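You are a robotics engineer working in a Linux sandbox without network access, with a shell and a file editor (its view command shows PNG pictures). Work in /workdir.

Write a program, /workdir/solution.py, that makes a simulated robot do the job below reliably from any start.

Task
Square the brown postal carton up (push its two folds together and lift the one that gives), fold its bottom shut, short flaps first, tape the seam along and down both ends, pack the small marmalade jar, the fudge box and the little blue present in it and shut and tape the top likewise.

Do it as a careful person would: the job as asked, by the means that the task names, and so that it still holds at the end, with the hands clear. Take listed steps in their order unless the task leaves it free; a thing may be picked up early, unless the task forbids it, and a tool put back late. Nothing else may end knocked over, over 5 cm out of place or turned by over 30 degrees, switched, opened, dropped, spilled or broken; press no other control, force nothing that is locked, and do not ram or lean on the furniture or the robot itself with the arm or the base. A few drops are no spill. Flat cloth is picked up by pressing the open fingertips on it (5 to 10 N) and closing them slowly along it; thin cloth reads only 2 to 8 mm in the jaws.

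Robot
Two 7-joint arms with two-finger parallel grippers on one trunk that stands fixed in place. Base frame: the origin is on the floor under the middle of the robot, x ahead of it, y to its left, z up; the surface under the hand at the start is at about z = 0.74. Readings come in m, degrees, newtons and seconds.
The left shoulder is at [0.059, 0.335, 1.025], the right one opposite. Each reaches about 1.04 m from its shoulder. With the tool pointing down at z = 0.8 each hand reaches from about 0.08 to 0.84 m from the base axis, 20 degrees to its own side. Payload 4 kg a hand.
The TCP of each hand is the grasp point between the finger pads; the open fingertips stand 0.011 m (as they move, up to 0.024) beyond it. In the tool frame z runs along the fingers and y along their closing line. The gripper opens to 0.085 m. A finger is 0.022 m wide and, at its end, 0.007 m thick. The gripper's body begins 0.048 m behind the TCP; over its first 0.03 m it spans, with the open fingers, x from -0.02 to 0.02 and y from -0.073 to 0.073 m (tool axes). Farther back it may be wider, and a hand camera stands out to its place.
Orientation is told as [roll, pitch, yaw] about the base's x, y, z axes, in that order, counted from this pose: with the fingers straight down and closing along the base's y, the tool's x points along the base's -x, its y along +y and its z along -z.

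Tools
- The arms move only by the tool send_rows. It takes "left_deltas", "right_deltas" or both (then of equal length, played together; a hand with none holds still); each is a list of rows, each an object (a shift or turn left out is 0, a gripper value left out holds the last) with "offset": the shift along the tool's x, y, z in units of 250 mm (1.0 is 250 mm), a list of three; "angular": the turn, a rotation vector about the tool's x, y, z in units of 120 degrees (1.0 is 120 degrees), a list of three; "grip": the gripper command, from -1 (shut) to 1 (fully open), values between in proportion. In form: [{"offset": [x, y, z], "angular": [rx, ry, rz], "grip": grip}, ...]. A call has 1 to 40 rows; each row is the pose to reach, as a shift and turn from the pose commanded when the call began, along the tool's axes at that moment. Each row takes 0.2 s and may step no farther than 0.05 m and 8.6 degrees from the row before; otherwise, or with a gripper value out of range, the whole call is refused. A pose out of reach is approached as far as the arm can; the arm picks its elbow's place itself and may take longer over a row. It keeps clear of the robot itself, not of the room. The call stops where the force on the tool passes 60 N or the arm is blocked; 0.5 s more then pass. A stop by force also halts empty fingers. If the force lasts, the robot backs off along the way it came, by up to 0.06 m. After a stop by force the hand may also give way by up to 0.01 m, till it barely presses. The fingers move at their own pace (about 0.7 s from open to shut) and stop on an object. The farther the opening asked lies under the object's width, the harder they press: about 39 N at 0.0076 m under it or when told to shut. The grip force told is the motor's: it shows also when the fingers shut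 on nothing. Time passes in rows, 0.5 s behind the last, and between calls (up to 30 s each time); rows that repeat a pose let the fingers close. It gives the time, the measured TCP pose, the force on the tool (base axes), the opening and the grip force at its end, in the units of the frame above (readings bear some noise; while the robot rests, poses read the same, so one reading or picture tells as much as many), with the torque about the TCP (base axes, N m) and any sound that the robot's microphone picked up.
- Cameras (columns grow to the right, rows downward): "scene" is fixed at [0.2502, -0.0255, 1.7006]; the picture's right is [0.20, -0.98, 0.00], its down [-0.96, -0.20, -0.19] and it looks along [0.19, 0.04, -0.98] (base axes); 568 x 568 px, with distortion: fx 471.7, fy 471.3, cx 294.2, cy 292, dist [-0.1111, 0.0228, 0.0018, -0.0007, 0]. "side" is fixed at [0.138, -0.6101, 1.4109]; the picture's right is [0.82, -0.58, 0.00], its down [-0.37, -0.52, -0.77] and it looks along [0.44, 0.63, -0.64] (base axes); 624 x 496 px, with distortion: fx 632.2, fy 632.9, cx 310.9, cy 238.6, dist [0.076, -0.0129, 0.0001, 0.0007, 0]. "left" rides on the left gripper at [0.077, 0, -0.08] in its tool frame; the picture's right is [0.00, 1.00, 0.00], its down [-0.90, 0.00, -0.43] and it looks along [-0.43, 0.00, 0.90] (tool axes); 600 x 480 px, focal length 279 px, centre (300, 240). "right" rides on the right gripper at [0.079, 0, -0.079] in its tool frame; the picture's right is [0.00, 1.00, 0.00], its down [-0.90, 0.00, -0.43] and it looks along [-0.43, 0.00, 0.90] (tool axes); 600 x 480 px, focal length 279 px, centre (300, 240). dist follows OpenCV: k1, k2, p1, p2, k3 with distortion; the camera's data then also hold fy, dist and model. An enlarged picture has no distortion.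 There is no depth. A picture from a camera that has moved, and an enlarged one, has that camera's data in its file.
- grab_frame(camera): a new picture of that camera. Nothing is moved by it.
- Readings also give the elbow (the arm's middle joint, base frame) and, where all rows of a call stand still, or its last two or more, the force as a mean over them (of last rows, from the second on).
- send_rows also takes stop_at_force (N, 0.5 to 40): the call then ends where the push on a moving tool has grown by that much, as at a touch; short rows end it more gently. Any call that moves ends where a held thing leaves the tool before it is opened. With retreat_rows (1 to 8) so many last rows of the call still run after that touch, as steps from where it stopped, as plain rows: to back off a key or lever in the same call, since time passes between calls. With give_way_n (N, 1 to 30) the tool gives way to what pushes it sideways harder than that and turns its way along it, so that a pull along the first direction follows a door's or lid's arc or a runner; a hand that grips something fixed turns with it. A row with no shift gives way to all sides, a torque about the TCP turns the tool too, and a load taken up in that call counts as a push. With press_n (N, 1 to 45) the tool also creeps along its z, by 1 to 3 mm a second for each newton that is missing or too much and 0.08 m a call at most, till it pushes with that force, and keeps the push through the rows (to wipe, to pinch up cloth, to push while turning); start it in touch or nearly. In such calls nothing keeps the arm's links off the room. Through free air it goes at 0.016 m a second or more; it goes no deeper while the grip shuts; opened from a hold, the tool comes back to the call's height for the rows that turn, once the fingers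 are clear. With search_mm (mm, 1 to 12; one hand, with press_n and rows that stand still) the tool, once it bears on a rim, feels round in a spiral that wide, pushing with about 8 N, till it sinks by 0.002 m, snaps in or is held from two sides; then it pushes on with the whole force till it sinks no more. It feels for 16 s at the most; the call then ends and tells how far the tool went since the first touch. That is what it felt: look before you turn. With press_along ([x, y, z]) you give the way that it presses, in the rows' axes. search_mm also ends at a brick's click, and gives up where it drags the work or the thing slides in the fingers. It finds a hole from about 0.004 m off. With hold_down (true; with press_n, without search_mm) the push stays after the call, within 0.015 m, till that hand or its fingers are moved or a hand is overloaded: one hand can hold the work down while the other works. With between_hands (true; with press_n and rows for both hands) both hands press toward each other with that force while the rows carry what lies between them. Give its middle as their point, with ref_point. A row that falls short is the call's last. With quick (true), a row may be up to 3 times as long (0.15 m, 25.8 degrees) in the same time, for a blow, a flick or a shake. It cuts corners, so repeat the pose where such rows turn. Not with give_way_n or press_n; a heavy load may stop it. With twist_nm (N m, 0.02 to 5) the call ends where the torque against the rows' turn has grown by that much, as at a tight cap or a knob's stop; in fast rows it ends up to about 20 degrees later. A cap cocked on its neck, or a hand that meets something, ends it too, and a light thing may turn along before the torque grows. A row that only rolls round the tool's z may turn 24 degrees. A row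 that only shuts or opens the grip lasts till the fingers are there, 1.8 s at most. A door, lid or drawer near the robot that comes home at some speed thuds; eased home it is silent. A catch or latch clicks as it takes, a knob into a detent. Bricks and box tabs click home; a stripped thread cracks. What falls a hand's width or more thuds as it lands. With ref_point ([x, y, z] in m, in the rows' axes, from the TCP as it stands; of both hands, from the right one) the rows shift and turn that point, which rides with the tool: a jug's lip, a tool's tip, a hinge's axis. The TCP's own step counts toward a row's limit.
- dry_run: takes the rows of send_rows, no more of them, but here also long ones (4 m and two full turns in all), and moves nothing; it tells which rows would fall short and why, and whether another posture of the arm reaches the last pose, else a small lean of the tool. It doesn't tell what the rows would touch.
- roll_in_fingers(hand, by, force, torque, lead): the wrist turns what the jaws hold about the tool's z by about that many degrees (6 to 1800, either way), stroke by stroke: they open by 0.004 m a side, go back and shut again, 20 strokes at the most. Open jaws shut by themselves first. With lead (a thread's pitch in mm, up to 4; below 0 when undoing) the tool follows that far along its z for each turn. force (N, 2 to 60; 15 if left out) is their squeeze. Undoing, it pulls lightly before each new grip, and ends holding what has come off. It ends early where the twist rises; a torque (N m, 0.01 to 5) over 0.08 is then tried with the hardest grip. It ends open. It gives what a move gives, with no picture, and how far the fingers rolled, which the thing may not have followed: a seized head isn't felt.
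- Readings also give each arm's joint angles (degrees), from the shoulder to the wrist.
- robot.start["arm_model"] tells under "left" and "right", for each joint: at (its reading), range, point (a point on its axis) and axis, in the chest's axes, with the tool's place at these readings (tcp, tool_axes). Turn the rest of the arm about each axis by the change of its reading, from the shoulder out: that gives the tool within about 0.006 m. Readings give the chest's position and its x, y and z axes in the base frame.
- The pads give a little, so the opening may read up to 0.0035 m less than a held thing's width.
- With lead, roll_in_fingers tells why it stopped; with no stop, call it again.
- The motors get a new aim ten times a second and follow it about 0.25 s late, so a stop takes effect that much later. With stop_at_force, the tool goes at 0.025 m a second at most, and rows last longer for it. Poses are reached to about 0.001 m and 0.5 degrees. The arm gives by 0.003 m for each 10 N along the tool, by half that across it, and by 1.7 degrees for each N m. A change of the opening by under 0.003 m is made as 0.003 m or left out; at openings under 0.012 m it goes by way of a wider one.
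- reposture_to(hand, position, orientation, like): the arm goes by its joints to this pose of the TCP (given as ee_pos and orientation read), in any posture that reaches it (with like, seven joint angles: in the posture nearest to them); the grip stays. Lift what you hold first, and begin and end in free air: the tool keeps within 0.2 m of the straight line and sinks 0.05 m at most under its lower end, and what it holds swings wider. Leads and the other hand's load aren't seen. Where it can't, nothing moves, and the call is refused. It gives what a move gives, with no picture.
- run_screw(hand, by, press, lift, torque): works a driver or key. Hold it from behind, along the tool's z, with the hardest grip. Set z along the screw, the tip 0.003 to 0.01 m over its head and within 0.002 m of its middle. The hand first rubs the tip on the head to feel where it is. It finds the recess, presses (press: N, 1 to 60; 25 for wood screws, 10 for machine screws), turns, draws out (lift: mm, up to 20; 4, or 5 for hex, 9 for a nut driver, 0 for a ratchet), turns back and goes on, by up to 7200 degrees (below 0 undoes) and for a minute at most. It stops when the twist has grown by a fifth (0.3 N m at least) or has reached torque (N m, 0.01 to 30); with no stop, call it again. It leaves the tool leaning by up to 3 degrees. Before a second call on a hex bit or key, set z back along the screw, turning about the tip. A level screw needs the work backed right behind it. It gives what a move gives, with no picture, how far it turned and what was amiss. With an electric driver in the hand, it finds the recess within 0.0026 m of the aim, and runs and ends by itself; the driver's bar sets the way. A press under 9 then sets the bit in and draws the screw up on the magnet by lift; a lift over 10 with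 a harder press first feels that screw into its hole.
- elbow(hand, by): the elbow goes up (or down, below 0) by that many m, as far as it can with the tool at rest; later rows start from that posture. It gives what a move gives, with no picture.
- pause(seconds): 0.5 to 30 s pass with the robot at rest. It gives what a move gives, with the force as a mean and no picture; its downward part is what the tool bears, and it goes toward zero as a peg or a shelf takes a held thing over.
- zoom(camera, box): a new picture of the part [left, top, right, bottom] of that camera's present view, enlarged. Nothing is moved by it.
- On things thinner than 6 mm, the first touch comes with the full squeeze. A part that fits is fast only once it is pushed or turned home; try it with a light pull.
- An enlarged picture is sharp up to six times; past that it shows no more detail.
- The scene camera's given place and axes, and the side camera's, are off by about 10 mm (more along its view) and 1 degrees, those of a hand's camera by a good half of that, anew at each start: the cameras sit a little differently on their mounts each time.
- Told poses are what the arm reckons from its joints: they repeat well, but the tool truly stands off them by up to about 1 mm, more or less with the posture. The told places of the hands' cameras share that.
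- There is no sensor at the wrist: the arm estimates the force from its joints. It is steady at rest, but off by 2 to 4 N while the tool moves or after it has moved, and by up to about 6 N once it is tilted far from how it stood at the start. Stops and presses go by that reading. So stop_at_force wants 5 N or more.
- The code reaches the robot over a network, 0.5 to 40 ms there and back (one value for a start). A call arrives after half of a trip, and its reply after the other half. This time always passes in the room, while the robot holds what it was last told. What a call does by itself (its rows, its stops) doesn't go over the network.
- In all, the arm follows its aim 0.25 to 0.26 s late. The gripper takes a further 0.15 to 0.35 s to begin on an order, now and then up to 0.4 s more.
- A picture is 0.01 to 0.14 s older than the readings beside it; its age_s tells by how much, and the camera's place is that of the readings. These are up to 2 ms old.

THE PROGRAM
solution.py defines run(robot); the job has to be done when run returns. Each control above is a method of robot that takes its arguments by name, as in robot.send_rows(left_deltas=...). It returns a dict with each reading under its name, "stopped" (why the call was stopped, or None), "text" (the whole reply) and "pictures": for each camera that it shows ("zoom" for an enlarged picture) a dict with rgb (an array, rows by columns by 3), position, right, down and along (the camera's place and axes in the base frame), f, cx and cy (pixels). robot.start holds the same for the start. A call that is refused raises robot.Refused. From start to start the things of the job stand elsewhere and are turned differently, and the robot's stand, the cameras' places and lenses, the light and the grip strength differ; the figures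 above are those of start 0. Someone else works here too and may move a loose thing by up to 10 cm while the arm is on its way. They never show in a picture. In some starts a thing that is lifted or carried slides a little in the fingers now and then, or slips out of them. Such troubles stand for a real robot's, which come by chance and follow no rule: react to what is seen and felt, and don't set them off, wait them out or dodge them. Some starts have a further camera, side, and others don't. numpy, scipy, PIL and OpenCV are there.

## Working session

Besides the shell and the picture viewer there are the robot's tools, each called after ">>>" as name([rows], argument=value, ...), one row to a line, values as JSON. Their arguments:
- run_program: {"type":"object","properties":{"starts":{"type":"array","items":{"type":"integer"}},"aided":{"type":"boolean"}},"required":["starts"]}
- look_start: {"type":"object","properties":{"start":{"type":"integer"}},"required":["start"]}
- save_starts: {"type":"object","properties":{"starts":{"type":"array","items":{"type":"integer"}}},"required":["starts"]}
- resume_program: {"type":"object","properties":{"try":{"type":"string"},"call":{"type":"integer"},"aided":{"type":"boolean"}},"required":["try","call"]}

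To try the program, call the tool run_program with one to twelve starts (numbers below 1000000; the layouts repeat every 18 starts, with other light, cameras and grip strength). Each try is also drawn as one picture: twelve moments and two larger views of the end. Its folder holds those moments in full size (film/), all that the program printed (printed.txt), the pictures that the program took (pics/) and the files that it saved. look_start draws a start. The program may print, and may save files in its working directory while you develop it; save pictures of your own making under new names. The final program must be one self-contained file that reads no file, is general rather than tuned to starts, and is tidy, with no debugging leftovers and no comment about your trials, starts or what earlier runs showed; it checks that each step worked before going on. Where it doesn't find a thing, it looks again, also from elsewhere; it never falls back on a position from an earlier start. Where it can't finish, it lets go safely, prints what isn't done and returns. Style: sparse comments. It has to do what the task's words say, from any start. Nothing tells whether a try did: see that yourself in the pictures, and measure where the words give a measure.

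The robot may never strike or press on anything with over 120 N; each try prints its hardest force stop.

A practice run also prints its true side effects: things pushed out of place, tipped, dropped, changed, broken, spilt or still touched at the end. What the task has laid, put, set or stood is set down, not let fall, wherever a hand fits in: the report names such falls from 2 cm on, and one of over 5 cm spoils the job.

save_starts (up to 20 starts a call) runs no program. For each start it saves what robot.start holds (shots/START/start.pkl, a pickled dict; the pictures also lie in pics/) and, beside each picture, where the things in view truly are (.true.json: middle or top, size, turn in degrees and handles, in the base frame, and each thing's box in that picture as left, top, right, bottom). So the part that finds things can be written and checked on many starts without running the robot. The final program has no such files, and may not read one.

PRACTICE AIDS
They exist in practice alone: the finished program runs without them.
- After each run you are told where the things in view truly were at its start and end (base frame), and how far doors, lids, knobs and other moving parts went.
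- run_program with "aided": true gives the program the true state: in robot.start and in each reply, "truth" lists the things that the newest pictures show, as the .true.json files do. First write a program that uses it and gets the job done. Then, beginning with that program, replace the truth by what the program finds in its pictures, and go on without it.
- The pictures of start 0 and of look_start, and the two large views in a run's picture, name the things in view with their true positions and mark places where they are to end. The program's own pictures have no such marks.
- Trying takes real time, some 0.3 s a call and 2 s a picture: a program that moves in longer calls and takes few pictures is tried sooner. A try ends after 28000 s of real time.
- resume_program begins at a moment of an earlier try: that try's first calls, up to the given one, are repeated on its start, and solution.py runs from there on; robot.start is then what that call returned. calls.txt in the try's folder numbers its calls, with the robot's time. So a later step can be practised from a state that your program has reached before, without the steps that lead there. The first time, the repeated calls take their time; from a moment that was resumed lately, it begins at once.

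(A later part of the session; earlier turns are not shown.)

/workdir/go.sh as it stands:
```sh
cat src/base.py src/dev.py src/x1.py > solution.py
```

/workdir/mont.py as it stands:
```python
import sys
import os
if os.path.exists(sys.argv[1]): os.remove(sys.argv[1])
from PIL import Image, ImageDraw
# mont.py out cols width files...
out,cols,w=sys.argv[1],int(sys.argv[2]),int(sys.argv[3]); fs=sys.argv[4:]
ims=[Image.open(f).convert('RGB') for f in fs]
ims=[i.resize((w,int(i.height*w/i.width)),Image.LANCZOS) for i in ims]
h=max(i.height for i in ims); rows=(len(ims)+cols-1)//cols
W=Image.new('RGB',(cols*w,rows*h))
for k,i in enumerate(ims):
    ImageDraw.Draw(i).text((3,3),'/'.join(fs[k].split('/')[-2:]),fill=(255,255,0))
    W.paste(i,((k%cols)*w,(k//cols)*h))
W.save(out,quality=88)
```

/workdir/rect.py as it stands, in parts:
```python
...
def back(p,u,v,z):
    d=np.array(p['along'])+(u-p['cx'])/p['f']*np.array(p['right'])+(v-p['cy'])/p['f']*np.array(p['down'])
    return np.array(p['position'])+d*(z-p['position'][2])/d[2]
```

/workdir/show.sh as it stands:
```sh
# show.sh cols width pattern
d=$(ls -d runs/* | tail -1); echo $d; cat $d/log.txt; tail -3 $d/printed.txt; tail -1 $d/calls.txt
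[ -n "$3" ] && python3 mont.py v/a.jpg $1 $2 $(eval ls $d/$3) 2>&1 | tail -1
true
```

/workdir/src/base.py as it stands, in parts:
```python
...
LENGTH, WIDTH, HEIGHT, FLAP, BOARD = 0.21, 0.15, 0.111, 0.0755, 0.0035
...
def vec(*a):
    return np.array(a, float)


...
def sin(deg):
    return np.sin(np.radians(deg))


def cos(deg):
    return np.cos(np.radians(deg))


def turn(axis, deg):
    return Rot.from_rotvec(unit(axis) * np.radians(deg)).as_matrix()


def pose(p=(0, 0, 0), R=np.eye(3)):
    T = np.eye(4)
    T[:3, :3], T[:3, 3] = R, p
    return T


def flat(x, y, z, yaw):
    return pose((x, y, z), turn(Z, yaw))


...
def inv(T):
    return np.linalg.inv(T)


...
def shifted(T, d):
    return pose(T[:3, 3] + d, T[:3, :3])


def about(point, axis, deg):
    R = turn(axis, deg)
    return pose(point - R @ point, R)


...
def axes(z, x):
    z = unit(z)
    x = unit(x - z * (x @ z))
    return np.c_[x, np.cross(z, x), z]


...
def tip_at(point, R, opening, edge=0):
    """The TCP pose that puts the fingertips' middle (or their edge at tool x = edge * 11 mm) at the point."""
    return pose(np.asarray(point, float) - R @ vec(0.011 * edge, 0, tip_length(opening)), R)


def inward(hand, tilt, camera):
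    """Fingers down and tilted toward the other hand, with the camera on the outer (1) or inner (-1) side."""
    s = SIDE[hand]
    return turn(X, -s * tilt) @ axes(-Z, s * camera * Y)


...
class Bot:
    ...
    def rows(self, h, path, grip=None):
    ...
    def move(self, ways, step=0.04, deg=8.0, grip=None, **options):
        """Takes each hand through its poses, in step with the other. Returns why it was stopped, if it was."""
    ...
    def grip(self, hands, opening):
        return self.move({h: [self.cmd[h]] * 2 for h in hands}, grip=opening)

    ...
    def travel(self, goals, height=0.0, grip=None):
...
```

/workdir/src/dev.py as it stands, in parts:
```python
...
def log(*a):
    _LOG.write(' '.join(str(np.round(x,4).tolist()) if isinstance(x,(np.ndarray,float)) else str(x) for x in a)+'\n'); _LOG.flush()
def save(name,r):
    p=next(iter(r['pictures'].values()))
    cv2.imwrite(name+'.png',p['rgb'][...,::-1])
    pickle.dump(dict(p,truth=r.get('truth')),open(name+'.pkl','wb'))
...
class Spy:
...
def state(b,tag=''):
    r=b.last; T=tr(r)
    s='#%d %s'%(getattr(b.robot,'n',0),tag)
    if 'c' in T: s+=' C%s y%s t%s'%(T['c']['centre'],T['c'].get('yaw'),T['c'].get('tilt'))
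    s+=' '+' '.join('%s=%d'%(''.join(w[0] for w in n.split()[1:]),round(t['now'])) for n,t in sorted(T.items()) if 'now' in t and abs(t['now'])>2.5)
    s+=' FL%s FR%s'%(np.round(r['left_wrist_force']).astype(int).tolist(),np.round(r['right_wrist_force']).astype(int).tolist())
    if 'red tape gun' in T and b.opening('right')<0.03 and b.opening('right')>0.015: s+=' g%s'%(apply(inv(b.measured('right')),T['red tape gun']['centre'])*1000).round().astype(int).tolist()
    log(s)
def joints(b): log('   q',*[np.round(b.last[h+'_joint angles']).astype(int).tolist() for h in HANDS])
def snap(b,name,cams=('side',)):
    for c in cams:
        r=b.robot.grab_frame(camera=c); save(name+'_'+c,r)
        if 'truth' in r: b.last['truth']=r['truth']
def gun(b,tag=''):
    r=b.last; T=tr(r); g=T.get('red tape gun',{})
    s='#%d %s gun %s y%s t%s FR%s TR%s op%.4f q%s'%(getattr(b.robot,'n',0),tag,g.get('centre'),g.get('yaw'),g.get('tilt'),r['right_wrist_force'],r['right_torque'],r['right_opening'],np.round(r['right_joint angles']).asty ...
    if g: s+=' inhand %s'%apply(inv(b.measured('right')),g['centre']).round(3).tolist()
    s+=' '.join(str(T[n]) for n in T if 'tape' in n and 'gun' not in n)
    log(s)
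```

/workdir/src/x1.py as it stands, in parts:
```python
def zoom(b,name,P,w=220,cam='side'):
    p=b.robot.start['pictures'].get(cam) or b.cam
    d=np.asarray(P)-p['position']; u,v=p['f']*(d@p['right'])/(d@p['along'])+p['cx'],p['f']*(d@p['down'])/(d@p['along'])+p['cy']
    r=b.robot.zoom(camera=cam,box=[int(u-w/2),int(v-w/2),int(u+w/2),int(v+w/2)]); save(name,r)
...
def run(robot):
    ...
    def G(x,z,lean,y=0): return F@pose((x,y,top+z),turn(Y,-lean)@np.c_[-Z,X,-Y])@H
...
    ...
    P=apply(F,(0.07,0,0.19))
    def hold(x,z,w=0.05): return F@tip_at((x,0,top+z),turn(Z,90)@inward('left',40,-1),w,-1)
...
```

>>> resume_program(try="021_start11", call=82, aided=true)

```text
start 11: the program ran to its end; ended at 179 s after 15 calls; force stops 0; side effects: parcel back bottom is still touched; parcel front bottom is still touched; parcel gun is still touched; picture: runs/023_start11/film.png
truly, at the start (base frame, m): brown postal carton middle [0.4, -0.115, 0.742], turned -90.0 degrees; small marmalade jar middle [0.466, 0.098, 0.772], turned -97.0 degrees; brown postal carton inside top [0.35, -0.115, 0.818], turned -90.0 degrees; fudge box middle [0.387, 0.108, 0.76], turned -94.0 degrees; little blue present middle [0.308, 0.118, 0.762], turned -99.0 degrees; brown postal carton back top flap middle [0.494, -0.265, 0.751], turned to 0.0 degrees (shut 90.0, open 0.0); brown postal carton right top flap middle [0.49, -0.295, 0.744], turned to -0.0 degrees (shut 90.0, open 0.0); brown postal carton back wall middle [0.4, -0.265, 0.751], turned to 178.0 degrees (shut 90.0, open 0.0); brown postal carton right wall middle [0.4, -0.295, 0.744], turned to 2.0 degrees (shut 90.0, open 0.0); red present tray middle [0.387, 0.108, 0.746], turned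 -97.0 degrees; brown postal carton front top flap middle [0.494, -0.115, 0.742], turned to 0.0 degrees (shut 90.0, open 0.0); brown postal carton left top flap middle [0.49, -0.085, 0.748], turned to 0.0 degrees (shut 90.0, open 0.0); brown postal carton back bottom flap middle [0.306, -0.265, 0.751], turned to 0.0 degrees (shut 90.0, open 0.0); brown postal carton left wall middle [0.4, -0.085, 0.748], turned to 2.0 degrees (shut 90.0, open 0.0); brown postal carton right bottom flap middle [0.31, -0.295, 0.744], turned to -0.0 degrees (shut 90.0, open 0.0); carton leaflet middle [0.76, -0.17, 0.873], turned -90.0 degrees
truly, at the end (base frame, m): brown postal carton middle [0.381, -0.214, 0.871], turned -45.0 degrees; small marmalade jar middle [0.466, 0.098, 0.772], turned -97.0 degrees; brown postal carton inside top [0.435, -0.16, 0.921], turned -45.0 degrees; fudge box middle [0.387, 0.108, 0.76], turned -94.0 degrees; little blue present middle [0.308, 0.118, 0.762], turned -99.0 degrees; brown postal carton left bottom flap middle [0.388, -0.114, 0.918], turned to 97.6 degrees (shut 90.0, open 0.0); brown postal carton front bottom flap middle [0.408, -0.187, 0.927], turned to 90.4 degrees (shut 90.0, open 0.0); brown postal carton back bottom flap middle [0.467, -0.137, 0.927], turned to 90.5 degrees (shut 90.0, open 0.0); red tape gun middle [0.483, -0.208, 1.087], turned -46.0 degrees; brown postal carton left wall middle [0.362, -0.086, 0.871], turned to 87.4 degrees (shut 90.0, open 0.0); brown postal carton back wall middle [0.494, -0.11, 0.871], turned to 92.6 degrees (shut 90.0, open 0.0); brown postal carton right bottom flap middle [0.488, -0.209, 0.918], turned to 97.7 degrees (shut 90.0, open 0.0); brown postal carton right wall middle [0.513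, -0.237, 0.871], turned to 87.4 degrees (shut 90.0, open 0.0); brown postal carton left top flap middle [0.362, -0.086, 0.782], turned to -0.0 degrees (shut 90.0, open 0.0); brown postal carton front top flap middle [0.382, -0.213, 0.778], turned to 1.3 degrees (shut 90.0, open 0.0); brown postal carton right top flap middle [0.513, -0.237, 0.782], turned to 0.0 degrees (shut 90.0, open 0.0)
truly, parts that move: brown postal carton back top flap turns from 90 (shut) to 0 (open) degrees: 0 at the start, 0 to 0 on the way, 0 at the end; brown postal carton right top flap turns from 90 (shut) to 0 (open) degrees: -0 at the start, -0 to -0 on the way, 0 at the end; brown postal carton back wall turns from 90 (shut) to 0 (open) degrees: 178 at the start, 92.6 to 178 on the way, 92.6 at the end; brown postal carton right wall turns from 90 (shut) to 0 (open) degrees: 2 at the start, 2 to 87.4 on the way, 87.4 at the end; brown postal carton front top flap turns from 90 (shut) to 0 (open) degrees: 0 at the start, 0 to 1.4 on the way, 1.3 at the end; brown postal carton left top flap turns from 90 (shut) to 0 (open) degrees: 0 at the start, 0 to 0 on the way, -0 at the end; brown postal carton back bottom flap turns from 90 (shut) to 0 (open) degrees: 0 at the start, 0 to 90.5 on the way, 90.5 at the end; brown postal carton left wall turns from 90 (shut) to 0 (open) degrees: 2 at the start, 2 to 87.4 on the way, 87.4 at the end
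```

```bash
cd /workdir; bash show.sh 2 600 '[a-d]*.png'
```

```text
runs/023_start11
#2 [0.14, -0.055, -15.0] C[0.381, -0.215, 0.871] y-45.0 t90 bbf=90 bw=93 fbf=90 lbf=99 lw=87 rbf=99 rw=87 FL[1, 0, 9] FR[2, -2, -3] g[46, -17, 30]
#3 [0.12, -0.055, -15.0] C[0.381, -0.215, 0.871] y-45.0 t90 bbf=90 bw=93 fbf=90 lbf=99 lw=87 rbf=99 rw=87 FL[1, 0, 10] FR[2, -2, -4] g[46, -18, 30]
#4 [0.116, -0.055, -15.0] C[0.381, -0.215, 0.871] y-45.0 t90 bbf=90 bw=93 fbf=90 lbf=99 lw=87 rbf=99 rw=87 FL[1, 0, 10] FR[3, -3, -4] g[46, -17, 31]
#5 [0.112, -0.055, -15.0] C[0.381, -0.215, 0.871] y-45.0 t90 bbf=90 bw=93 fbf=90 lbf=99 lw=87 rbf=99 rw=87 FL[0, 0, 10] FR[2, -4, -4] g[46, -18, 30]
   #6  !heard:rip
#6 [0.109, -0.055, -15.0] C[0.381, -0.214, 0.871] y-45.0 t90 bbf=90 bw=93 fbf=90 lbf=98 lw=87 rbf=98 rw=87 FL[0, 1, 10] FR[4, -5, -5] g[45, -18, 30]
#7 [0.109, -0.04, -15.0] C[0.381, -0.214, 0.871] y-45.0 t90 bbf=90 bw=93 fbf=90 lbf=98 lw=87 rbf=98 rw=87 FL[0, 1, 10] FR[4, -4, -5] g[45, -18, 31]
   #8  !heard:rip
#8 [0.109, -0.02, -15.0] C[0.381, -0.214, 0.871] y-45.0 t90 bbf=90 bw=93 fbf=90 lbf=98 lw=87 rbf=98 rw=87 FL[0, 1, 10] FR[5, -6, -4] g[45, -18, 31]
   #9  !heard:rip
#9 [0.109, -0.007, -15.0] C[0.381, -0.214, 0.872] y-45.0 t90 bbf=90 bw=93 fbf=90 lbf=98 lw=87 rbf=98 rw=87 FL[0, 1, 10] FR[4, -4, -5] g[46, -18, 31]
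   #11  !heard:rip
#11 [0.1085, 0.0085, 7.5] C[0.381, -0.214, 0.871] y-45.0 t90 bbf=90 bw=93 fbf=90 lbf=98 lw=87 rbf=98 rw=87 FL[0, 1, 9] FR[2, -1, -4] g[46, -18, 31]
#12 [0.09, 0.0085, 7.0] C[0.381, -0.214, 0.871] y-45.0 t90 bbf=90 bw=93 fbf=90 lbf=98 lw=87 rbf=98 rw=87 FL[0, 0, 9] FR[2, -3, 1] g[46, -18, 31]
   #13  !heard:rip, rip
#13 [0.06, 0.0085, 7.0] C[0.381, -0.214, 0.871] y-45.0 t90 bbf=90 bw=93 fbf=90 lbf=98 lw=87 rbf=98 rw=87 FL[0, 0, 9] FR[4, -2, 2] g[47, -18, 31]
   #14  !heard:rip
#14 [0.03, 0.0085, 7.0] C[0.381, -0.214, 0.871] y-45.0 t90 bbf=90 bw=93 fbf=90 lbf=98 lw=87 rbf=98 rw=87 FL[0, 0, 9] FR[3, -3, 4] g[46, -17, 31]
97 179.2 s zoom
```

View /workdir/v/a.jpg

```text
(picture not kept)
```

```bash
cd /workdir
python3 - <<'E'
s=open('src/x1.py').read()
a=s.index("    go((e+r+0.02")
s=s[:a]+'''    def hold(x,z,w=0.05): return F@tip_at((x,0,top+z),turn(Z,90)@inward('left',40,-1),w,-1)
    b.cmd['right']=G(0.03,r-0.003,7); b.cmd['left']=flat(0.439,-0.1615,0.74,-45)@inv(F)@hold(-0.045,-0.006)
    b.move({'left':hold(-0.045,0.02)},step=0.005); state(b,'left up')
    b.move({'left':hold(-0.16,0.06)}); state(b,'left off')
    go((0.03,r+0.01,7)); zoom(b,'a',P,150)
    go((0.03,r+0.05,7),step=0.005); zoom(b,'b',P,150); snap(b,'c',('left',))
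    b.last=b.robot.pause(seconds=20); state(b)
    go((0.11,r+0.02,7),step=0.01); go((0.105,r-0.005,7)); go((0.08,r-0.005,7))
    go((0.0,r-0.005,7),step=0.008); zoom(b,'d',P,150)
'''
open('src/x1.py','w').write(s)
E
sh go.sh
```

```text
(no output)
```

>>> resume_program(try="023_start11", call=97, aided=true)

```text
start 11: the program ran to its end; ended at 216 s after 14 calls; force stops 0; side effects: parcel gun is still touched; picture: runs/024_start11/film.png
truly, at the start (base frame, m): brown postal carton middle [0.4, -0.115, 0.742], turned -90.0 degrees; small marmalade jar middle [0.466, 0.098, 0.772], turned -97.0 degrees; brown postal carton inside top [0.35, -0.115, 0.818], turned -90.0 degrees; fudge box middle [0.387, 0.108, 0.76], turned -94.0 degrees; little blue present middle [0.308, 0.118, 0.762], turned -99.0 degrees; brown postal carton back top flap middle [0.494, -0.265, 0.751], turned to 0.0 degrees (shut 90.0, open 0.0); brown postal carton right top flap middle [0.49, -0.295, 0.744], turned to -0.0 degrees (shut 90.0, open 0.0); brown postal carton back wall middle [0.4, -0.265, 0.751], turned to 178.0 degrees (shut 90.0, open 0.0); brown postal carton right wall middle [0.4, -0.295, 0.744], turned to 2.0 degrees (shut 90.0, open 0.0); red present tray middle [0.387, 0.108, 0.746], turned -97.0 degrees; brown postal carton front top flap middle [0.494, -0.115, 0.742], turned to 0.0 degrees (shut 90.0, open 0.0); brown postal carton left top flap middle [0.49, -0.085, 0.748], turned to 0.0 degrees (shut 90.0, open 0.0); brown postal carton back bottom flap middle [0.306, -0.265, 0.751], turned to 0.0 degrees (shut 90.0, open 0.0); brown postal carton left wall middle [0.4, -0.085, 0.748], turned to 2.0 degrees (shut 90.0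, open 0.0); brown postal carton right bottom flap middle [0.31, -0.295, 0.744], turned to -0.0 degrees (shut 90.0, open 0.0); carton leaflet middle [0.76, -0.17, 0.873], turned -90.0 degrees
truly, at the end (base frame, m): brown postal carton middle [0.304, -0.141, 0.871], turned -42.0 degrees; small marmalade jar middle [0.466, 0.098, 0.772], turned -97.0 degrees; brown postal carton inside top [0.355, -0.084, 0.921], turned -42.0 degrees; fudge box middle [0.387, 0.108, 0.76], turned -94.0 degrees; little blue present middle [0.308, 0.118, 0.762], turned -99.0 degrees; red tape gun middle [0.462, -0.186, 1.083], turned -48.0 degrees; brown postal carton left bottom flap middle [0.305, -0.042, 0.918], turned to 97.5 degrees (shut 90.0, open 0.0); brown postal carton back bottom flap middle [0.386, -0.06, 0.927], turned to 90.5 degrees (shut 90.0, open 0.0); brown postal carton front bottom flap middle [0.33, -0.113, 0.927], turned to 90.4 degrees (shut 90.0, open 0.0); brown postal carton left wall middle [0.278, -0.015, 0.871], turned to 87.4 degrees (shut 90.0, open 0.0); brown postal carton right bottom flap middle [0.41, -0.131, 0.918], turned to 97.5 degrees (shut 90.0, open 0.0); brown postal carton back wall middle [0.411, -0.031, 0.871], turned to 92.6 degrees (shut 90.0, open 0.0); brown postal carton right wall middle [0.438, -0.157, 0.871], turned to 87.4 degrees (shut 90.0, open 0.0); brown postal carton left top flap middle [0.278, -0.015, 0.782], turned to -0.0 degrees (shut 90.0, open 0.0); brown postal carton front top flap middle [0.305, -0.141, 0.778], turned to 1.3 degrees (shut 90.0, open 0.0); brown postal carton right top flap middle [0.437, -0.157, 0.782], turned to 0.0 degrees (shut 90.0, open 0.0)
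truly, parts that move: brown postal carton back top flap turns from 90 (shut) to 0 (open) degrees: 0 at the start, 0 to 0 on the way, 0 at the end; brown postal carton right top flap turns from 90 (shut) to 0 (open) degrees: -0 at the start, -0 to -0 on the way, 0 at the end; brown postal carton back wall turns from 90 (shut) to 0 (open) degrees: 178 at the start, 92.6 to 178 on the way, 92.6 at the end; brown postal carton right wall turns from 90 (shut) to 0 (open) degrees: 2 at the start, 2 to 87.4 on the way, 87.4 at the end; brown postal carton front top flap turns from 90 (shut) to 0 (open) degrees: 0 at the start, 0 to 1.4 on the way, 1.3 at the end; brown postal carton left top flap turns from 90 (shut) to 0 (open) degrees: 0 at the start, 0 to 0 on the way, -0 at the end; brown postal carton back bottom flap turns from 90 (shut) to 0 (open) degrees: 0 at the start, 0 to 90.5 on the way, 90.5 at the end; brown postal carton left wall turns from 90 (shut) to 0 (open) degrees: 2 at the start, 2 to 87.4 on the way, 87.4 at the end
```

```bash
cd /workdir; bash show.sh 4 400 '[a-d]*.png'
```

```text
runs/024_start11
#2 left up C[0.381, -0.214, 0.871] y-45.0 t90 bbf=90 bw=93 fbf=90 lbf=98 lw=87 rbf=98 rw=87 FL[0, 0, -1] FR[3, -3, 4] g[46, -18, 31]
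#3 left off C[0.381, -0.214, 0.871] y-45.0 t90 bbf=90 bw=93 fbf=90 lbf=98 lw=87 rbf=98 rw=87 FL[2, 0, 0] FR[2, -2, 3] g[46, -18, 31]
#4 [0.03, 0.0215, 7.0] C[0.381, -0.214, 0.871] y-45.0 t90 bbf=90 bw=93 fbf=90 lbf=98 lw=87 rbf=98 rw=87 FL[2, 0, 0] FR[2, -2, -4] g[46, -17, 31]
#6 [0.03, 0.0615, 7.0] C[0.381, -0.214, 0.871] y-45.0 t90 bbf=90 bw=93 fbf=90 lbf=98 lw=87 rbf=98 rw=87 FL[2, 0, 0] FR[2, 0, -5] g[47, -18, 30]
#9  C[0.381, -0.214, 0.871] y-45.0 t90 bbf=90 bw=93 fbf=90 lbf=98 lw=87 rbf=98 rw=87 FL[2, 0, 0] FR[2, 0, -5] g[46, -18, 31]
#10 [0.11, 0.0315, 7.0] C[0.381, -0.214, 0.871] y-45.0 t90 bbf=90 bw=93 fbf=90 lbf=98 lw=87 rbf=98 rw=87 FL[2, 0, 0] FR[0, 0, -4] g[45, -18, 30]
#11 [0.105, 0.0065, 7.0] C[0.378, -0.21, 0.871] y-45.0 t90 bbf=90 bw=93 fbf=90 lbf=98 lw=87 rbf=98 rw=87 FL[2, 0, 0] FR[2, -1, -3] g[46, -18, 31]
#12 [0.08, 0.0065, 7.0] C[0.36, -0.194, 0.871] y-44.0 t90 bbf=90 bw=93 fbf=90 lbf=98 lw=87 rbf=98 rw=87 FL[2, 0, 0] FR[3, -2, -4] g[46, -18, 30]
#13 [0.0, 0.0065, 7.0] C[0.304, -0.141, 0.871] y-42.0 t90 bbf=90 bw=93 fbf=90 lbf=98 lw=87 rbf=98 rw=87 FL[2, 0, 0] FR[1, -1, -4] g[47, -18, 31]
111 216.0 s zoom
```

View /workdir/v/a.jpg

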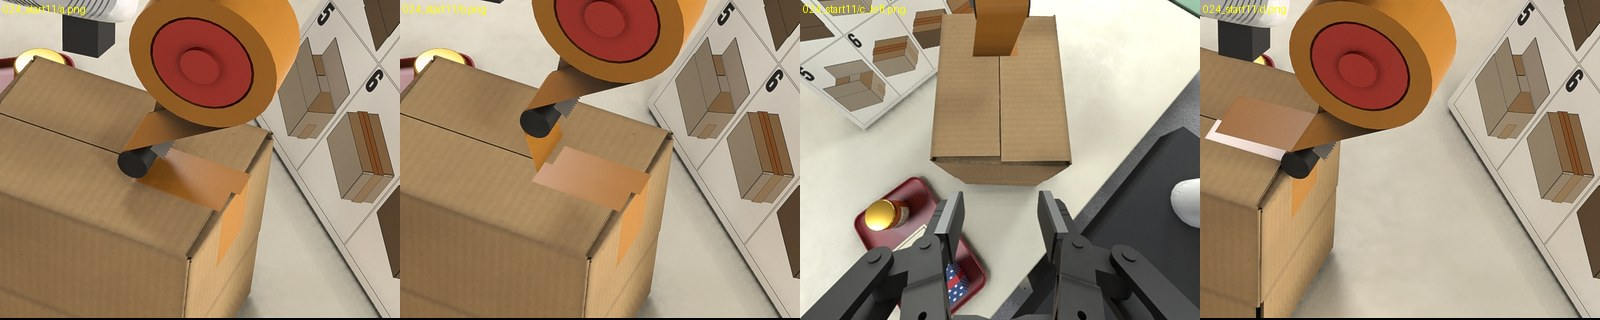

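```bash
cd /workdir
python3 - <<'E'
s=open('src/x1.py').read()
a=s.index("    b.move({'left':hold(-0.045,0.02)}")
s=s[:a]+'''    def back(x,y,z): return F@tip_at((x,y,top+z),inward('left',15,1),0.02,1)
    b.move({'left':[hold(-0.05,0.02),hold(-0.1,0.04)]},step=0.01)
    b.travel({'left':back(-0.08,0.13,0.03)},grip=0.02); joints(b)
    go((-0.035,r-0.004,35),step=0.006)
    b.move({'left':[back(0.07,0.12,0.02),back(0.07,0.02,0.02)]}); joints(b)
    b.move({'left':back(0.07,0.02,-0.007)},step=0.004); state(b,'held')
    e2=0.1015
    go((-0.08,r-0.006,40),step=0.005); go((-e2,r-0.008,45))
    for a in (70,45,20): go((-e2-(r-0.011)*cos(a),(r-0.009)*sin(a)-0.002,45+(90-a)/6))
    for z in (-0.008,-0.02,-0.04,-0.055): go((-e-r+0.012,z,62))
    joints(b); snap(b,'a',('side','scene'))
    for l in (60,50,40,35,30,25,20,10):
        go((-e-max(r+0.002,0.0225*cos(l)-0.011*sin(l)+0.001),-0.08,l))
    snap(b,'b',('side','scene'))
    go((-e-0.06,-0.05,30),step=0.01); snap(b,'c',('side','scene'))
'''
open('src/x1.py','w').write(s)
E
sh go.sh
```

```text
(no output)
```

>>> resume_program(try="023_start11", call=97, aided=true)

```text
start 11: the program crashed; ended at 214 s after 15 calls; force stops 0; side effects: parcel back bottom is still touched; parcel gun is still touched; picture: runs/025_start11/film.png
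truly, at the start (base frame, m): brown postal carton middle [0.4, -0.115, 0.742], turned -90.0 degrees; small marmalade jar middle [0.466, 0.098, 0.772], turned -97.0 degrees; brown postal carton inside top [0.35, -0.115, 0.818], turned -90.0 degrees; fudge box middle [0.387, 0.108, 0.76], turned -94.0 degrees; little blue present middle [0.308, 0.118, 0.762], turned -99.0 degrees; brown postal carton back top flap middle [0.494, -0.265, 0.751], turned to 0.0 degrees (shut 90.0, open 0.0); brown postal carton right top flap middle [0.49, -0.295, 0.744], turned to -0.0 degrees (shut 90.0, open 0.0); brown postal carton back wall middle [0.4, -0.265, 0.751], turned to 178.0 degrees (shut 90.0, open 0.0); brown postal carton right wall middle [0.4, -0.295, 0.744], turned to 2.0 degrees (shut 90.0, open 0.0); red present tray middle [0.387, 0.108, 0.746], turned -97.0 degrees; brown postal carton front top flap middle [0.494, -0.115, 0.742], turned to 0.0 degrees (shut 90.0, open 0.0); brown postal carton left top flap middle [0.49, -0.085, 0.748], turned to 0.0 degrees (shut 90.0, open 0.0); brown postal carton back bottom flap middle [0.306, -0.265, 0.751], turned to 0.0 degrees (shut 90.0, open 0.0); brown postal carton left wall middle [0.4, -0.085, 0.748], turned to 2.0 degrees (shut 90.0, open 0.0); brown postal carton right bottom flap middle [0.31, -0.295, 0.744], turned to -0.0 degrees (shut 90.0, open 0.0); carton leaflet middle [0.76, -0.17, 0.873], turned -90.0 degrees
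truly, at the end (base frame, m): brown postal carton middle [0.382, -0.213, 0.871], turned -45.0 degrees; small marmalade jar middle [0.466, 0.098, 0.772], turned -97.0 degrees; brown postal carton inside top [0.436, -0.159, 0.921], turned -45.0 degrees; fudge box middle [0.387, 0.108, 0.76], turned -94.0 degrees; little blue present middle [0.308, 0.118, 0.762], turned -99.0 degrees; brown postal carton right bottom flap middle [0.488, -0.209, 0.918], turned to 97.7 degrees (shut 90.0, open 0.0); brown postal carton back bottom flap middle [0.468, -0.136, 0.927], turned to 90.5 degrees (shut 90.0, open 0.0); red tape gun middle [0.31, -0.035, 1.062], turned -47.0 degrees; brown postal carton right wall middle [0.514, -0.237, 0.871], turned to 87.4 degrees (shut 90.0, open 0.0); brown postal carton front bottom flap middle [0.409, -0.186, 0.927], turned to 90.3 degrees (shut 90.0, open 0.0); brown postal carton back wall middle [0.495, -0.109, 0.871], turned to 92.6 degrees (shut 90.0, open 0.0); brown postal carton left bottom flap middle [0.388, -0.114, 0.918], turned to 97.4 degrees (shut 90.0, open 0.0); brown postal carton right top flap middle [0.514, -0.237, 0.782], turned to 0.0 degrees (shut 90.0, open 0.0); brown postal carton left wall middle [0.363, -0.086, 0.871], turned to 87.4 degrees (shut 90.0, open 0.0); brown postal carton front top flap middle [0.382, -0.213, 0.778], turned to 0.6 degrees (shut 90.0, open 0.0); brown postal carton left top flap middle [0.363, -0.086, 0.782], turned to -0.0 degrees (shut 90.0, open 0.0)
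truly, parts that move: brown postal carton back top flap turns from 90 (shut) to 0 (open) degrees: 0 at the start, 0 to 0 on the way, 0 at the end; brown postal carton right top flap turns from 90 (shut) to 0 (open) degrees: -0 at the start, -0 to -0 on the way, 0 at the end; brown postal carton back wall turns from 90 (shut) to 0 (open) degrees: 178 at the start, 92.6 to 178 on the way, 92.6 at the end; brown postal carton right wall turns from 90 (shut) to 0 (open) degrees: 2 at the start, 2 to 87.4 on the way, 87.4 at the end; brown postal carton front top flap turns from 90 (shut) to 0 (open) degrees: 0 at the start, 0 to 1.3 on the way, 0.6 at the end; brown postal carton left top flap turns from 90 (shut) to 0 (open) degrees: 0 at the start, 0 to 0 on the way, -0 at the end; brown postal carton back bottom flap turns from 90 (shut) to 0 (open) degrees: 0 at the start, 0 to 90.5 on the way, 90.5 at the end; brown postal carton left wall turns from 90 (shut) to 0 (open) degrees: 2 at the start, 2 to 87.4 on the way, 87.4 at the end
Traceback (most recent call last):
  File "solution.py", line 349, in run
    for a in (70,45,20): go((-e2-(r-0.011)*cos(a),(r-0.009)*sin(a)-0.002,45+(90-a)/6))
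                         ~~^^^^^^^^^^^^^^^^^^^^^^^^^^^^^^^^^^^^^^^^^^^^^^^^^^^^^^^^^^^
  File "solution.py", line 336, in go
    def go(*keys,step=0.003): b.move({'right':[G(*k) for k in keys]},step=step,deg=2); both(b,np.round(keys[-1],4).tolist())
                              ~~~~~~^^^^^^^^^^^^^^^^^^^^^^^^^^^^^^^^^^^^^^^^^^^^^^^^^
  File "solution.py", line 240, in move
    raise Trouble("a pose is out of reach: " + short)
<run_path>.Trouble: a pose is out of reach: row 2 (row 2: the arm would meet the robot's body; short by 0.005 m and 1.0 degrees)
```

```bash
cd /workdir; bash show.sh 3 500 '[a-d]*side.png'
```

```text
runs/025_start11
   q [27, 36, -9, 69, -10, 78, -77] [-22, -10, -15, 120, -59, 45, -90]
   #4  !heard:rip, rip, rip, rip
#4 [-0.035, 0.0075, 35.0] C[0.382, -0.213, 0.871] y-45.0 t90 bbf=90 bw=93 fbf=90 lbf=97 lw=87 rbf=98 rw=87 FL[0, -1, 1] FR[2, -3, 0] g[46, -18, 31]
   q [40, 68, -57, 12, 39, 103, -99] [-26, -42, -47, 133, -60, 23, -103]
#6 held C[0.382, -0.213, 0.871] y-45.0 t90 bbf=90 bw=93 fbf=90 lbf=97 lw=87 rbf=98 rw=87 FL[1, 1, 8] FR[1, -3, -1] g[46, -18, 30]
   #7  !heard:rip, rip, rip
#7 [-0.08, 0.0055, 40.0] C[0.382, -0.213, 0.871] y-45.0 t90 bbf=90 bw=93 fbf=90 lbf=97 lw=87 rbf=98 rw=87 FL[1, 1, 8] FR[3, -2, 2] g[47, -18, 31]
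   #8  !heard:rip
#8 [-0.1015, 0.0035, 45.0] C[0.382, -0.213, 0.871] y-45.0 t90 bbf=90 bw=93 fbf=90 lbf=97 lw=87 rbf=98 rw=87 FL[1, 1, 8] FR[2, -2, 2] g[47, -18, 30]
#9 [-0.1017, 0.0003, 48.3333] C[0.382, -0.213, 0.871] y-45.0 t90 bbf=90 bw=93 fbf=90 lbf=97 lw=87 rbf=98 rw=87 FL[1, 1, 8] FR[-2, -1, 6] g[46, -18, 30]
   #10  !right hand out of reach, approached as far as the arm can:row 5 (row 5: the arm would meet the robot's body; short by 0.003 m and 1.0 degrees)
   #11  !the right wrist leant on something, up to 4 N:
#11 [-0.1019, -0.0002, 52.5] C[0.382, -0.213, 0.871] y-45.0 t90 bbf=90 bw=93 fbf=90 lbf=97 lw=87 rbf=98 rw=87 FL[1, 1, 8] FR[0, 0, 6] g[46, -20, 30]
   #12  !right hand out of reach, approached as far as the arm can:row 2 (row 2: the arm would meet the robot's body; short by 0.005 m and 1.0 degrees)
   #13  !right hand out of reach, approached as far as the arm can:row 2 (row 2: the arm would meet the robot's body; short by 0.005 m and 1.0 degrees)
   #14  !right hand out of reach, approached as far as the arm can:row 2 (row 2: the arm would meet the robot's body; short by 0.005 m and 1.0 degrees)
   #15  !right hand out of reach, approached as far as the arm can:row 2 (row 2: the arm would meet the robot's body; short by 0.005 m and 1.0 degrees)
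  File "solution.py", line 240, in move
    raise Trouble("a pose is out of reach: " + short)
<run_path>.Trouble: a pose is out of reach: row 2 (row 2: the arm would meet the robot's body; short by 0.005 m and 1.0 degrees)
112 214.0 s send_rows
ValueError: max() iterable argument is emptyls: cannot access 'runs/025_start11/[a-d]*side.png': No such file or directory
```

View /workdir/v/a.jpg

```text
The path /workdir/v/a.jpg does not exist. Please provide a valid path.
```

```bash
cd /workdir
cp src/x1.py src/old25.py
cat > src/x1.py <<'E'

def run(robot):
    b=Bot(Spy(robot))
    def mk(beta,F,top):
        H=pose((-0.18,0.034,0.004),turn(Y,-beta)@axes(-Z,X))
        return lambda x,z,lean,y=0: F@pose((x,y,top+z),turn(Y,-lean)@np.c_[-Z,X,-Y])@H
    b.travel({'right':pose((0.4,-0.53,0.95),axes(-Z,X))},1.05); joints(b)
    b.travel({'right':mk(10,flat(0.45,-0.3,0.74,0),0.19)(0,0,0)}); joints(b)
    for beta in (0,20):
      for c in ((0.42,-0.22),(0.48,-0.22),(0.45,-0.13),(0.45,-0.28)):
        for al in (0,10,20,30):
          out=''
          for top in (0.19,0.118):
            G=mk(beta,flat(*c,0.74,al),top)
            keys=[(.14,-.055,-20),(.125,.015,-10),(0,.012,10),(-.11,.015,40),(-.12,-.01,52),(-.12,-.06,52),(-.14,-.08,15)]
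            r=robot.dry_run(right_deltas=b.rows('right',[G(*k) for k in keys]))
            out+=' | '+str(r.get('right hand would fall short','ok')).replace(' at its end (1 is at the shoulder)','').replace('degrees','').replace('short by','')[:75]
          log(beta,c,al,out)
E
sh go.sh
```

```text
(no output)
```

>>> run_program(starts=[11], aided=true)

```text
start 11: the program ran to its end; ended at 13 s after 67 calls; force stops 0; side effects: none; picture: runs/026_start11/film.png
truly, at the start (base frame, m): brown postal carton middle [0.4, -0.115, 0.742], turned -90.0 degrees; small marmalade jar middle [0.466, 0.098, 0.772], turned -97.0 degrees; brown postal carton inside top [0.35, -0.115, 0.818], turned -90.0 degrees; fudge box middle [0.387, 0.108, 0.76], turned -94.0 degrees; little blue present middle [0.308, 0.118, 0.762], turned -99.0 degrees; brown postal carton back top flap middle [0.494, -0.265, 0.751], turned to 0.0 degrees (shut 90.0, open 0.0); brown postal carton right top flap middle [0.49, -0.295, 0.744], turned to -0.0 degrees (shut 90.0, open 0.0); brown postal carton back wall middle [0.4, -0.265, 0.751], turned to 178.0 degrees (shut 90.0, open 0.0); brown postal carton right wall middle [0.4, -0.295, 0.744], turned to 2.0 degrees (shut 90.0, open 0.0); red present tray middle [0.387, 0.108, 0.746], turned -97.0 degrees; brown postal carton front top flap middle [0.494, -0.115, 0.742], turned to 0.0 degrees (shut 90.0, open 0.0); brown postal carton left top flap middle [0.49, -0.085, 0.748], turned to 0.0 degrees (shut 90.0, open 0.0); brown postal carton back bottom flap middle [0.306, -0.265, 0.751], turned to 0.0 degrees (shut 90.0, open 0.0); brown postal carton left wall middle [0.4, -0.085, 0.748], turned to 2.0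 degrees (shut 90.0, open 0.0); brown postal carton right bottom flap middle [0.31, -0.295, 0.744], turned to -0.0 degrees (shut 90.0, open 0.0); carton leaflet middle [0.76, -0.17, 0.873], turned -90.0 degrees
truly, at the end (base frame, m): brown postal carton middle [0.4, -0.115, 0.742], turned -90.0 degrees; small marmalade jar middle [0.466, 0.098, 0.772], turned -97.0 degrees; brown postal carton inside top [0.35, -0.115, 0.818], turned -90.0 degrees; fudge box middle [0.387, 0.108, 0.76], turned -94.0 degrees; little blue present middle [0.308, 0.118, 0.762], turned -99.0 degrees; red present tray middle [0.387, 0.108, 0.746], turned -97.0 degrees; brown postal carton back top flap middle [0.494, -0.265, 0.751], turned to 0.0 degrees (shut 90.0, open 0.0); brown postal carton right top flap middle [0.49, -0.295, 0.744], turned to -0.0 degrees (shut 90.0, open 0.0); brown postal carton back wall middle [0.4, -0.265, 0.751], turned to 178.0 degrees (shut 90.0, open 0.0); brown postal carton right wall middle [0.4, -0.295, 0.744], turned to 2.0 degrees (shut 90.0, open 0.0); red tape gun middle [0.42, -0.51, 0.769], turned 0.0 degrees; brown postal carton back bottom flap middle [0.306, -0.265, 0.751], turned to 0.0 degrees (shut 90.0, open 0.0); brown postal carton right bottom flap middle [0.31, -0.295, 0.744], turned to -0.0 degrees (shut 90.0, open 0.0); brown postal carton left wall middle [0.4, -0.085, 0.748], turned to 2.0 degrees (shut 90.0, open 0.0); brown postal carton left top flap middle [0.49, -0.085, 0.748], turned to 0.0 degrees (shut 90.0, open 0.0); brown postal carton front top flap middle [0.494, -0.115, 0.742], turned to 0.0 degrees (shut 90.0, open 0.0)
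truly, parts that move: brown postal carton back top flap turns from 90 (shut) to 0 (open) degrees: 0 at the start, 0 to 0 on the way, 0 at the end; brown postal carton right top flap turns from 90 (shut) to 0 (open) degrees: -0 at the start, -0 to -0 on the way, -0 at the end; brown postal carton back wall turns from 90 (shut) to 0 (open) degrees: 178 at the start, 178 to 178 on the way, 178 at the end; brown postal carton right wall turns from 90 (shut) to 0 (open) degrees: 2 at the start, 2 to 2 on the way, 2 at the end; brown postal carton front top flap turns from 90 (shut) to 0 (open) degrees: 0 at the start, 0 to 0 on the way, 0 at the end; brown postal carton left top flap turns from 90 (shut) to 0 (open) degrees: 0 at the start, 0 to 0 on the way, 0 at the end; brown postal carton back bottom flap turns from 90 (shut) to 0 (open) degrees: 0 at the start, 0 to 0 on the way, 0 at the end; brown postal carton left wall turns from 90 (shut) to 0 (open) degrees: 2 at the start, 2 to 2 on the way, 2 at the end
```

```bash
cd /workdir; bash show.sh
```

```text
runs/026_start11
   q [2, 14, -27, 89, 7, 78, 150] [-43, 19, -17, 104, 6, 59, 24]
   q [2, 14, -27, 89, 7, 78, 150] [-43, 39, -15, 89, -55, 102, -49]
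0 (0.42, -0.22) 0  | row 6 (row 6: the arm would meet the robot's body;  0.019 m and 0.0 ; anoth | ok
0 (0.42, -0.22) 10  | ok | ok
0 (0.42, -0.22) 20  | ok | ok
0 (0.42, -0.22) 30  | ok | ok
0 (0.48, -0.22) 0  | ok | ok
0 (0.48, -0.22) 10  | ok | ok
0 (0.48, -0.22) 20  | row 1 (row 1: joint 4, 6;  0.018 m and 2.0 ; another posture of the arm rea | row 1 (row 1: joint 4, 6;  0.021 m and 2.0 ; another posture of the arm rea
0 (0.48, -0.22) 30  | row 1, 2 (row 1: joint 6;  0.046 m and 6.0 ; another posture of the arm rea | row 1, 2 (row 1: joint 6;  0.051 m and 6.0 ; another posture of the arm rea
0 (0.45, -0.13) 0  | row 4, 5, 6, 7 (row 4: joint 4;  0.004 m and 0.0 ; another posture of the a | row 4, 5, 6, 7 (row 4: joint 4;  0.018 m and 3.0 ; another posture of the a
0 (0.45, -0.13) 10  | ok | ok
0 (0.45, -0.13) 20  | ok | ok
0 (0.45, -0.13) 30  | row 1 (row 1: joint 4, 6;  0.016 m and 2.0 ; another posture of the arm rea | row 1 (row 1: joint 4, 6;  0.019 m and 2.0 ; another posture of the arm rea
0 (0.45, -0.28) 0  | ok | ok
0 (0.45, -0.28) 10  | ok | ok
0 (0.45, -0.28) 20  | ok | row 1 (row 1: joint 6;  0.007 m and 1.0 ; another posture of the arm reache
0 (0.45, -0.28) 30  | row 1, 2 (row 1: joint 6;  0.029 m and 5.0 ; another posture of the arm rea | row 1, 2 (row 1: joint 6;  0.03 m and 4.0 ; another posture of the arm reac
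20 (0.42, -0.22) 0  | row 5, 6, 7 (row 5: joint 4;  0.039 m and 7.0 ; another posture of the arm  | row 4, 5, 6, 7 (row 4: joint 4;  0.019 m and 3.0 ; another posture of the a
20 (0.42, -0.22) 10  | row 5 (row 5: the arm would meet the robot's body;  0.009 m and 2.0 ; anoth | ok
20 (0.42, -0.22) 20  | ok | ok
20 (0.42, -0.22) 30  | row 1 (row 1: joint 6;  0.02 m and 3.0 ; another posture of the arm reaches | row 1 (row 1: joint 6;  0.016 m and 2.0 ; another posture of the arm reache
20 (0.48, -0.22) 0  | row 5, 6, 7 (row 5: joint 4;  0.009 m and 2.0 ; another posture of the arm  | row 5, 6, 7 (row 5: joint 4;  0.041 m and 8.0 ; another posture of the arm 
20 (0.48, -0.22) 10  | row 1 (row 1: joint 4, 6;  0.019 m and 2.0 ; another posture of the arm rea | row 1 (row 1: joint 4, 6;  0.016 m and 1.0 ; another posture of the arm rea
20 (0.48, -0.22) 20  | row 1, 2 (row 1: joint 6;  0.048 m and 5.0 ; another posture of the arm rea | row 1, 2 (row 1: joint 6;  0.044 m and 5.0 ; another posture of the arm rea
20 (0.48, -0.22) 30  | row 1, 2, 3 (row 1: joint 6;  0.07 m and 9.0 ; another posture of the arm r | row 1, 2 (row 1: joint 6;  0.067 m and 9.0 ; another posture of the arm rea
20 (0.45, -0.13) 0  | row 4, 5, 6, 7 (row 4: joint 4;  0.018 m and 3.0 ; another posture of the a | row 4, 5, 6, 7 (row 4: joint 4;  0.056 m and 8.0 ; no clear posture reaches
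20 (0.45, -0.13) 10  | row 5, 6, 7 (row 5: joint 4;  0.028 m and 5.0 ; another posture of the arm  | row 5, 6, 7 (row 5: joint 4;  0.058 m and 11.0 ; another posture of the arm
20 (0.45, -0.13) 20  | row 1 (row 1: joint 4, 6;  0.017 m and 2.0 ; another posture of the arm rea | row 1 (row 1: joint 4;  0.01 m and 1.0 ; another posture of the arm reaches
20 (0.45, -0.13) 30  | row 1, 2 (row 1: joint 6;  0.048 m and 5.0 ; another posture of the arm rea | row 1, 2 (row 1: joint 6;  0.043 m and 5.0 ; another posture of the arm rea
20 (0.45, -0.28) 0  | ok | ok
20 (0.45, -0.28) 10  | row 1 (row 1: joint 6;  0.008 m and 1.0 ; another posture of the arm reache | ok
20 (0.45, -0.28) 20  | row 1, 2 (row 1: joint 6;  0.031 m and 4.0 ; another posture of the arm rea | row 1, 2 (row 1: joint 6;  0.028 m and 3.0 ; another posture of the arm rea
20 (0.45, -0.28) 30  | row 1, 2 (row 1: joint 6;  0.052 m and 9.0 ; another posture of the arm rea | row 1, 2 (row 1: joint 6;  0.05 m and 7.0 ; another posture of the arm reac
67 12.6 s dry_run
```

```bash
cd /workdir
cat >> src/dev.py <<'E'
def zoom(b,name,P,w=220,cam='side'):
    if not hasattr(b,'cam'): b.cam=b.robot.grab_frame(camera=cam)['pictures'][cam]
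    p=b.cam
    d=np.asarray(P)-p['position']; u,v=p['f']*(d@p['right'])/(d@p['along'])+p['cx'],p['f']*(d@p['down'])/(d@p['along'])+p['cy']
    r=b.robot.zoom(camera=cam,box=[int(u-w/2),int(v-w/2),int(u+w/2),int(v+w/2)]); save(name,r)
E
cat > src/x1.py <<'E'

def run(robot):
    b=Bot(Spy(robot))
    snap(b,'s')
    top=FLAP+HEIGHT+BOARD
    F=flat(0.4415,-0.214,0.74,30)
    H=pose((-0.178,0.034,0.004),axes(-Z,X))
    G0=pose((0.562,-0.561,0.769))
    b.move({'right':G0@H},step=0.015); b.grip(['right'],0); gun(b); snap(b,'g0',('right',))
    def raised(t):
        T=about(vec(0.5735,-0.561,0.74),Y,45*t)@G0
        return shifted(about(T[:3,3],Z,-30*t)@T,vec(-0.1*t,0,0.001))@H
    b.move({'right':[raised(t) for t in np.linspace(0,1,10)]},step=0.01,deg=3); gun(b)
    b.move({'right':shifted(raised(1),0.05*Z)},step=0.01); gun(b)
    def G(x,z,lean,y=0): return F@pose((x,y,top+z),turn(Y,-lean)@np.c_[-Z,X,-Y])@H
    def go(*keys,step=0.003): b.move({'right':[G(*k) for k in keys]},step=step,deg=2); state(b,np.round(keys[-1],4).tolist())
    b.travel({'right':G(0,-0.05,0,-0.2)}); snap(b,'g1',('right','side')); gun(b)
    e=0.1085;r=0.0115;e2=0.1015
    go((0.08,0.04,0,-0.05),(0.085,0.02,0),step=0.03)
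    go((0.085,r-0.004,5)); go((0.02,r-0.004,5),step=0.006)
    def back(x,y,z): return F@tip_at((x,y,top+z),inward('left',35,-1),0.03,-1)
    b.move({'left':shifted(b.cmd['left'],0.03*Z)},step=0.01)
    b.travel({'left':back(-0.03,0.09,0.03)},grip=0.03); joints(b)
    b.move({'left':[back(0.04,0.09,0.02),back(0.04,0.06,0.01)]})
    b.move({'left':back(0.04,0.06,-0.005)},step=0.004); state(b,'held')
    go((-0.08,r-0.006,35),step=0.006); go((-e2,r-0.008,42))
    for a in (70,45,20): go((-e2-(r-0.011)*cos(a),(r-0.009)*sin(a)-0.002,42+(90-a)/9))
    for z in (-0.008,-0.02,-0.04,-0.055): go((-e-r+0.014,z,52))
    joints(b); snap(b,'a',('side','scene'))
    for l in (50,40,35,30,25,20,10):
        go((-e-max(r+0.002,0.0225*cos(l)-0.011*sin(l)+0.001),-0.08,l))
    snap(b,'b',('side','scene'))
    go((-e-0.06,-0.05,20),step=0.01); snap(b,'c',('side','scene'))
E
sh go.sh; sed -n 90,95p runs/019_start11/calls.txt
```

```text
90 162.8 s send_rows
91 163.5 s send_rows
92 163.5 s grab_frame
93 163.6 s grab_frame
94 165.3 s send_rows
95 167.0 s send_rows
```

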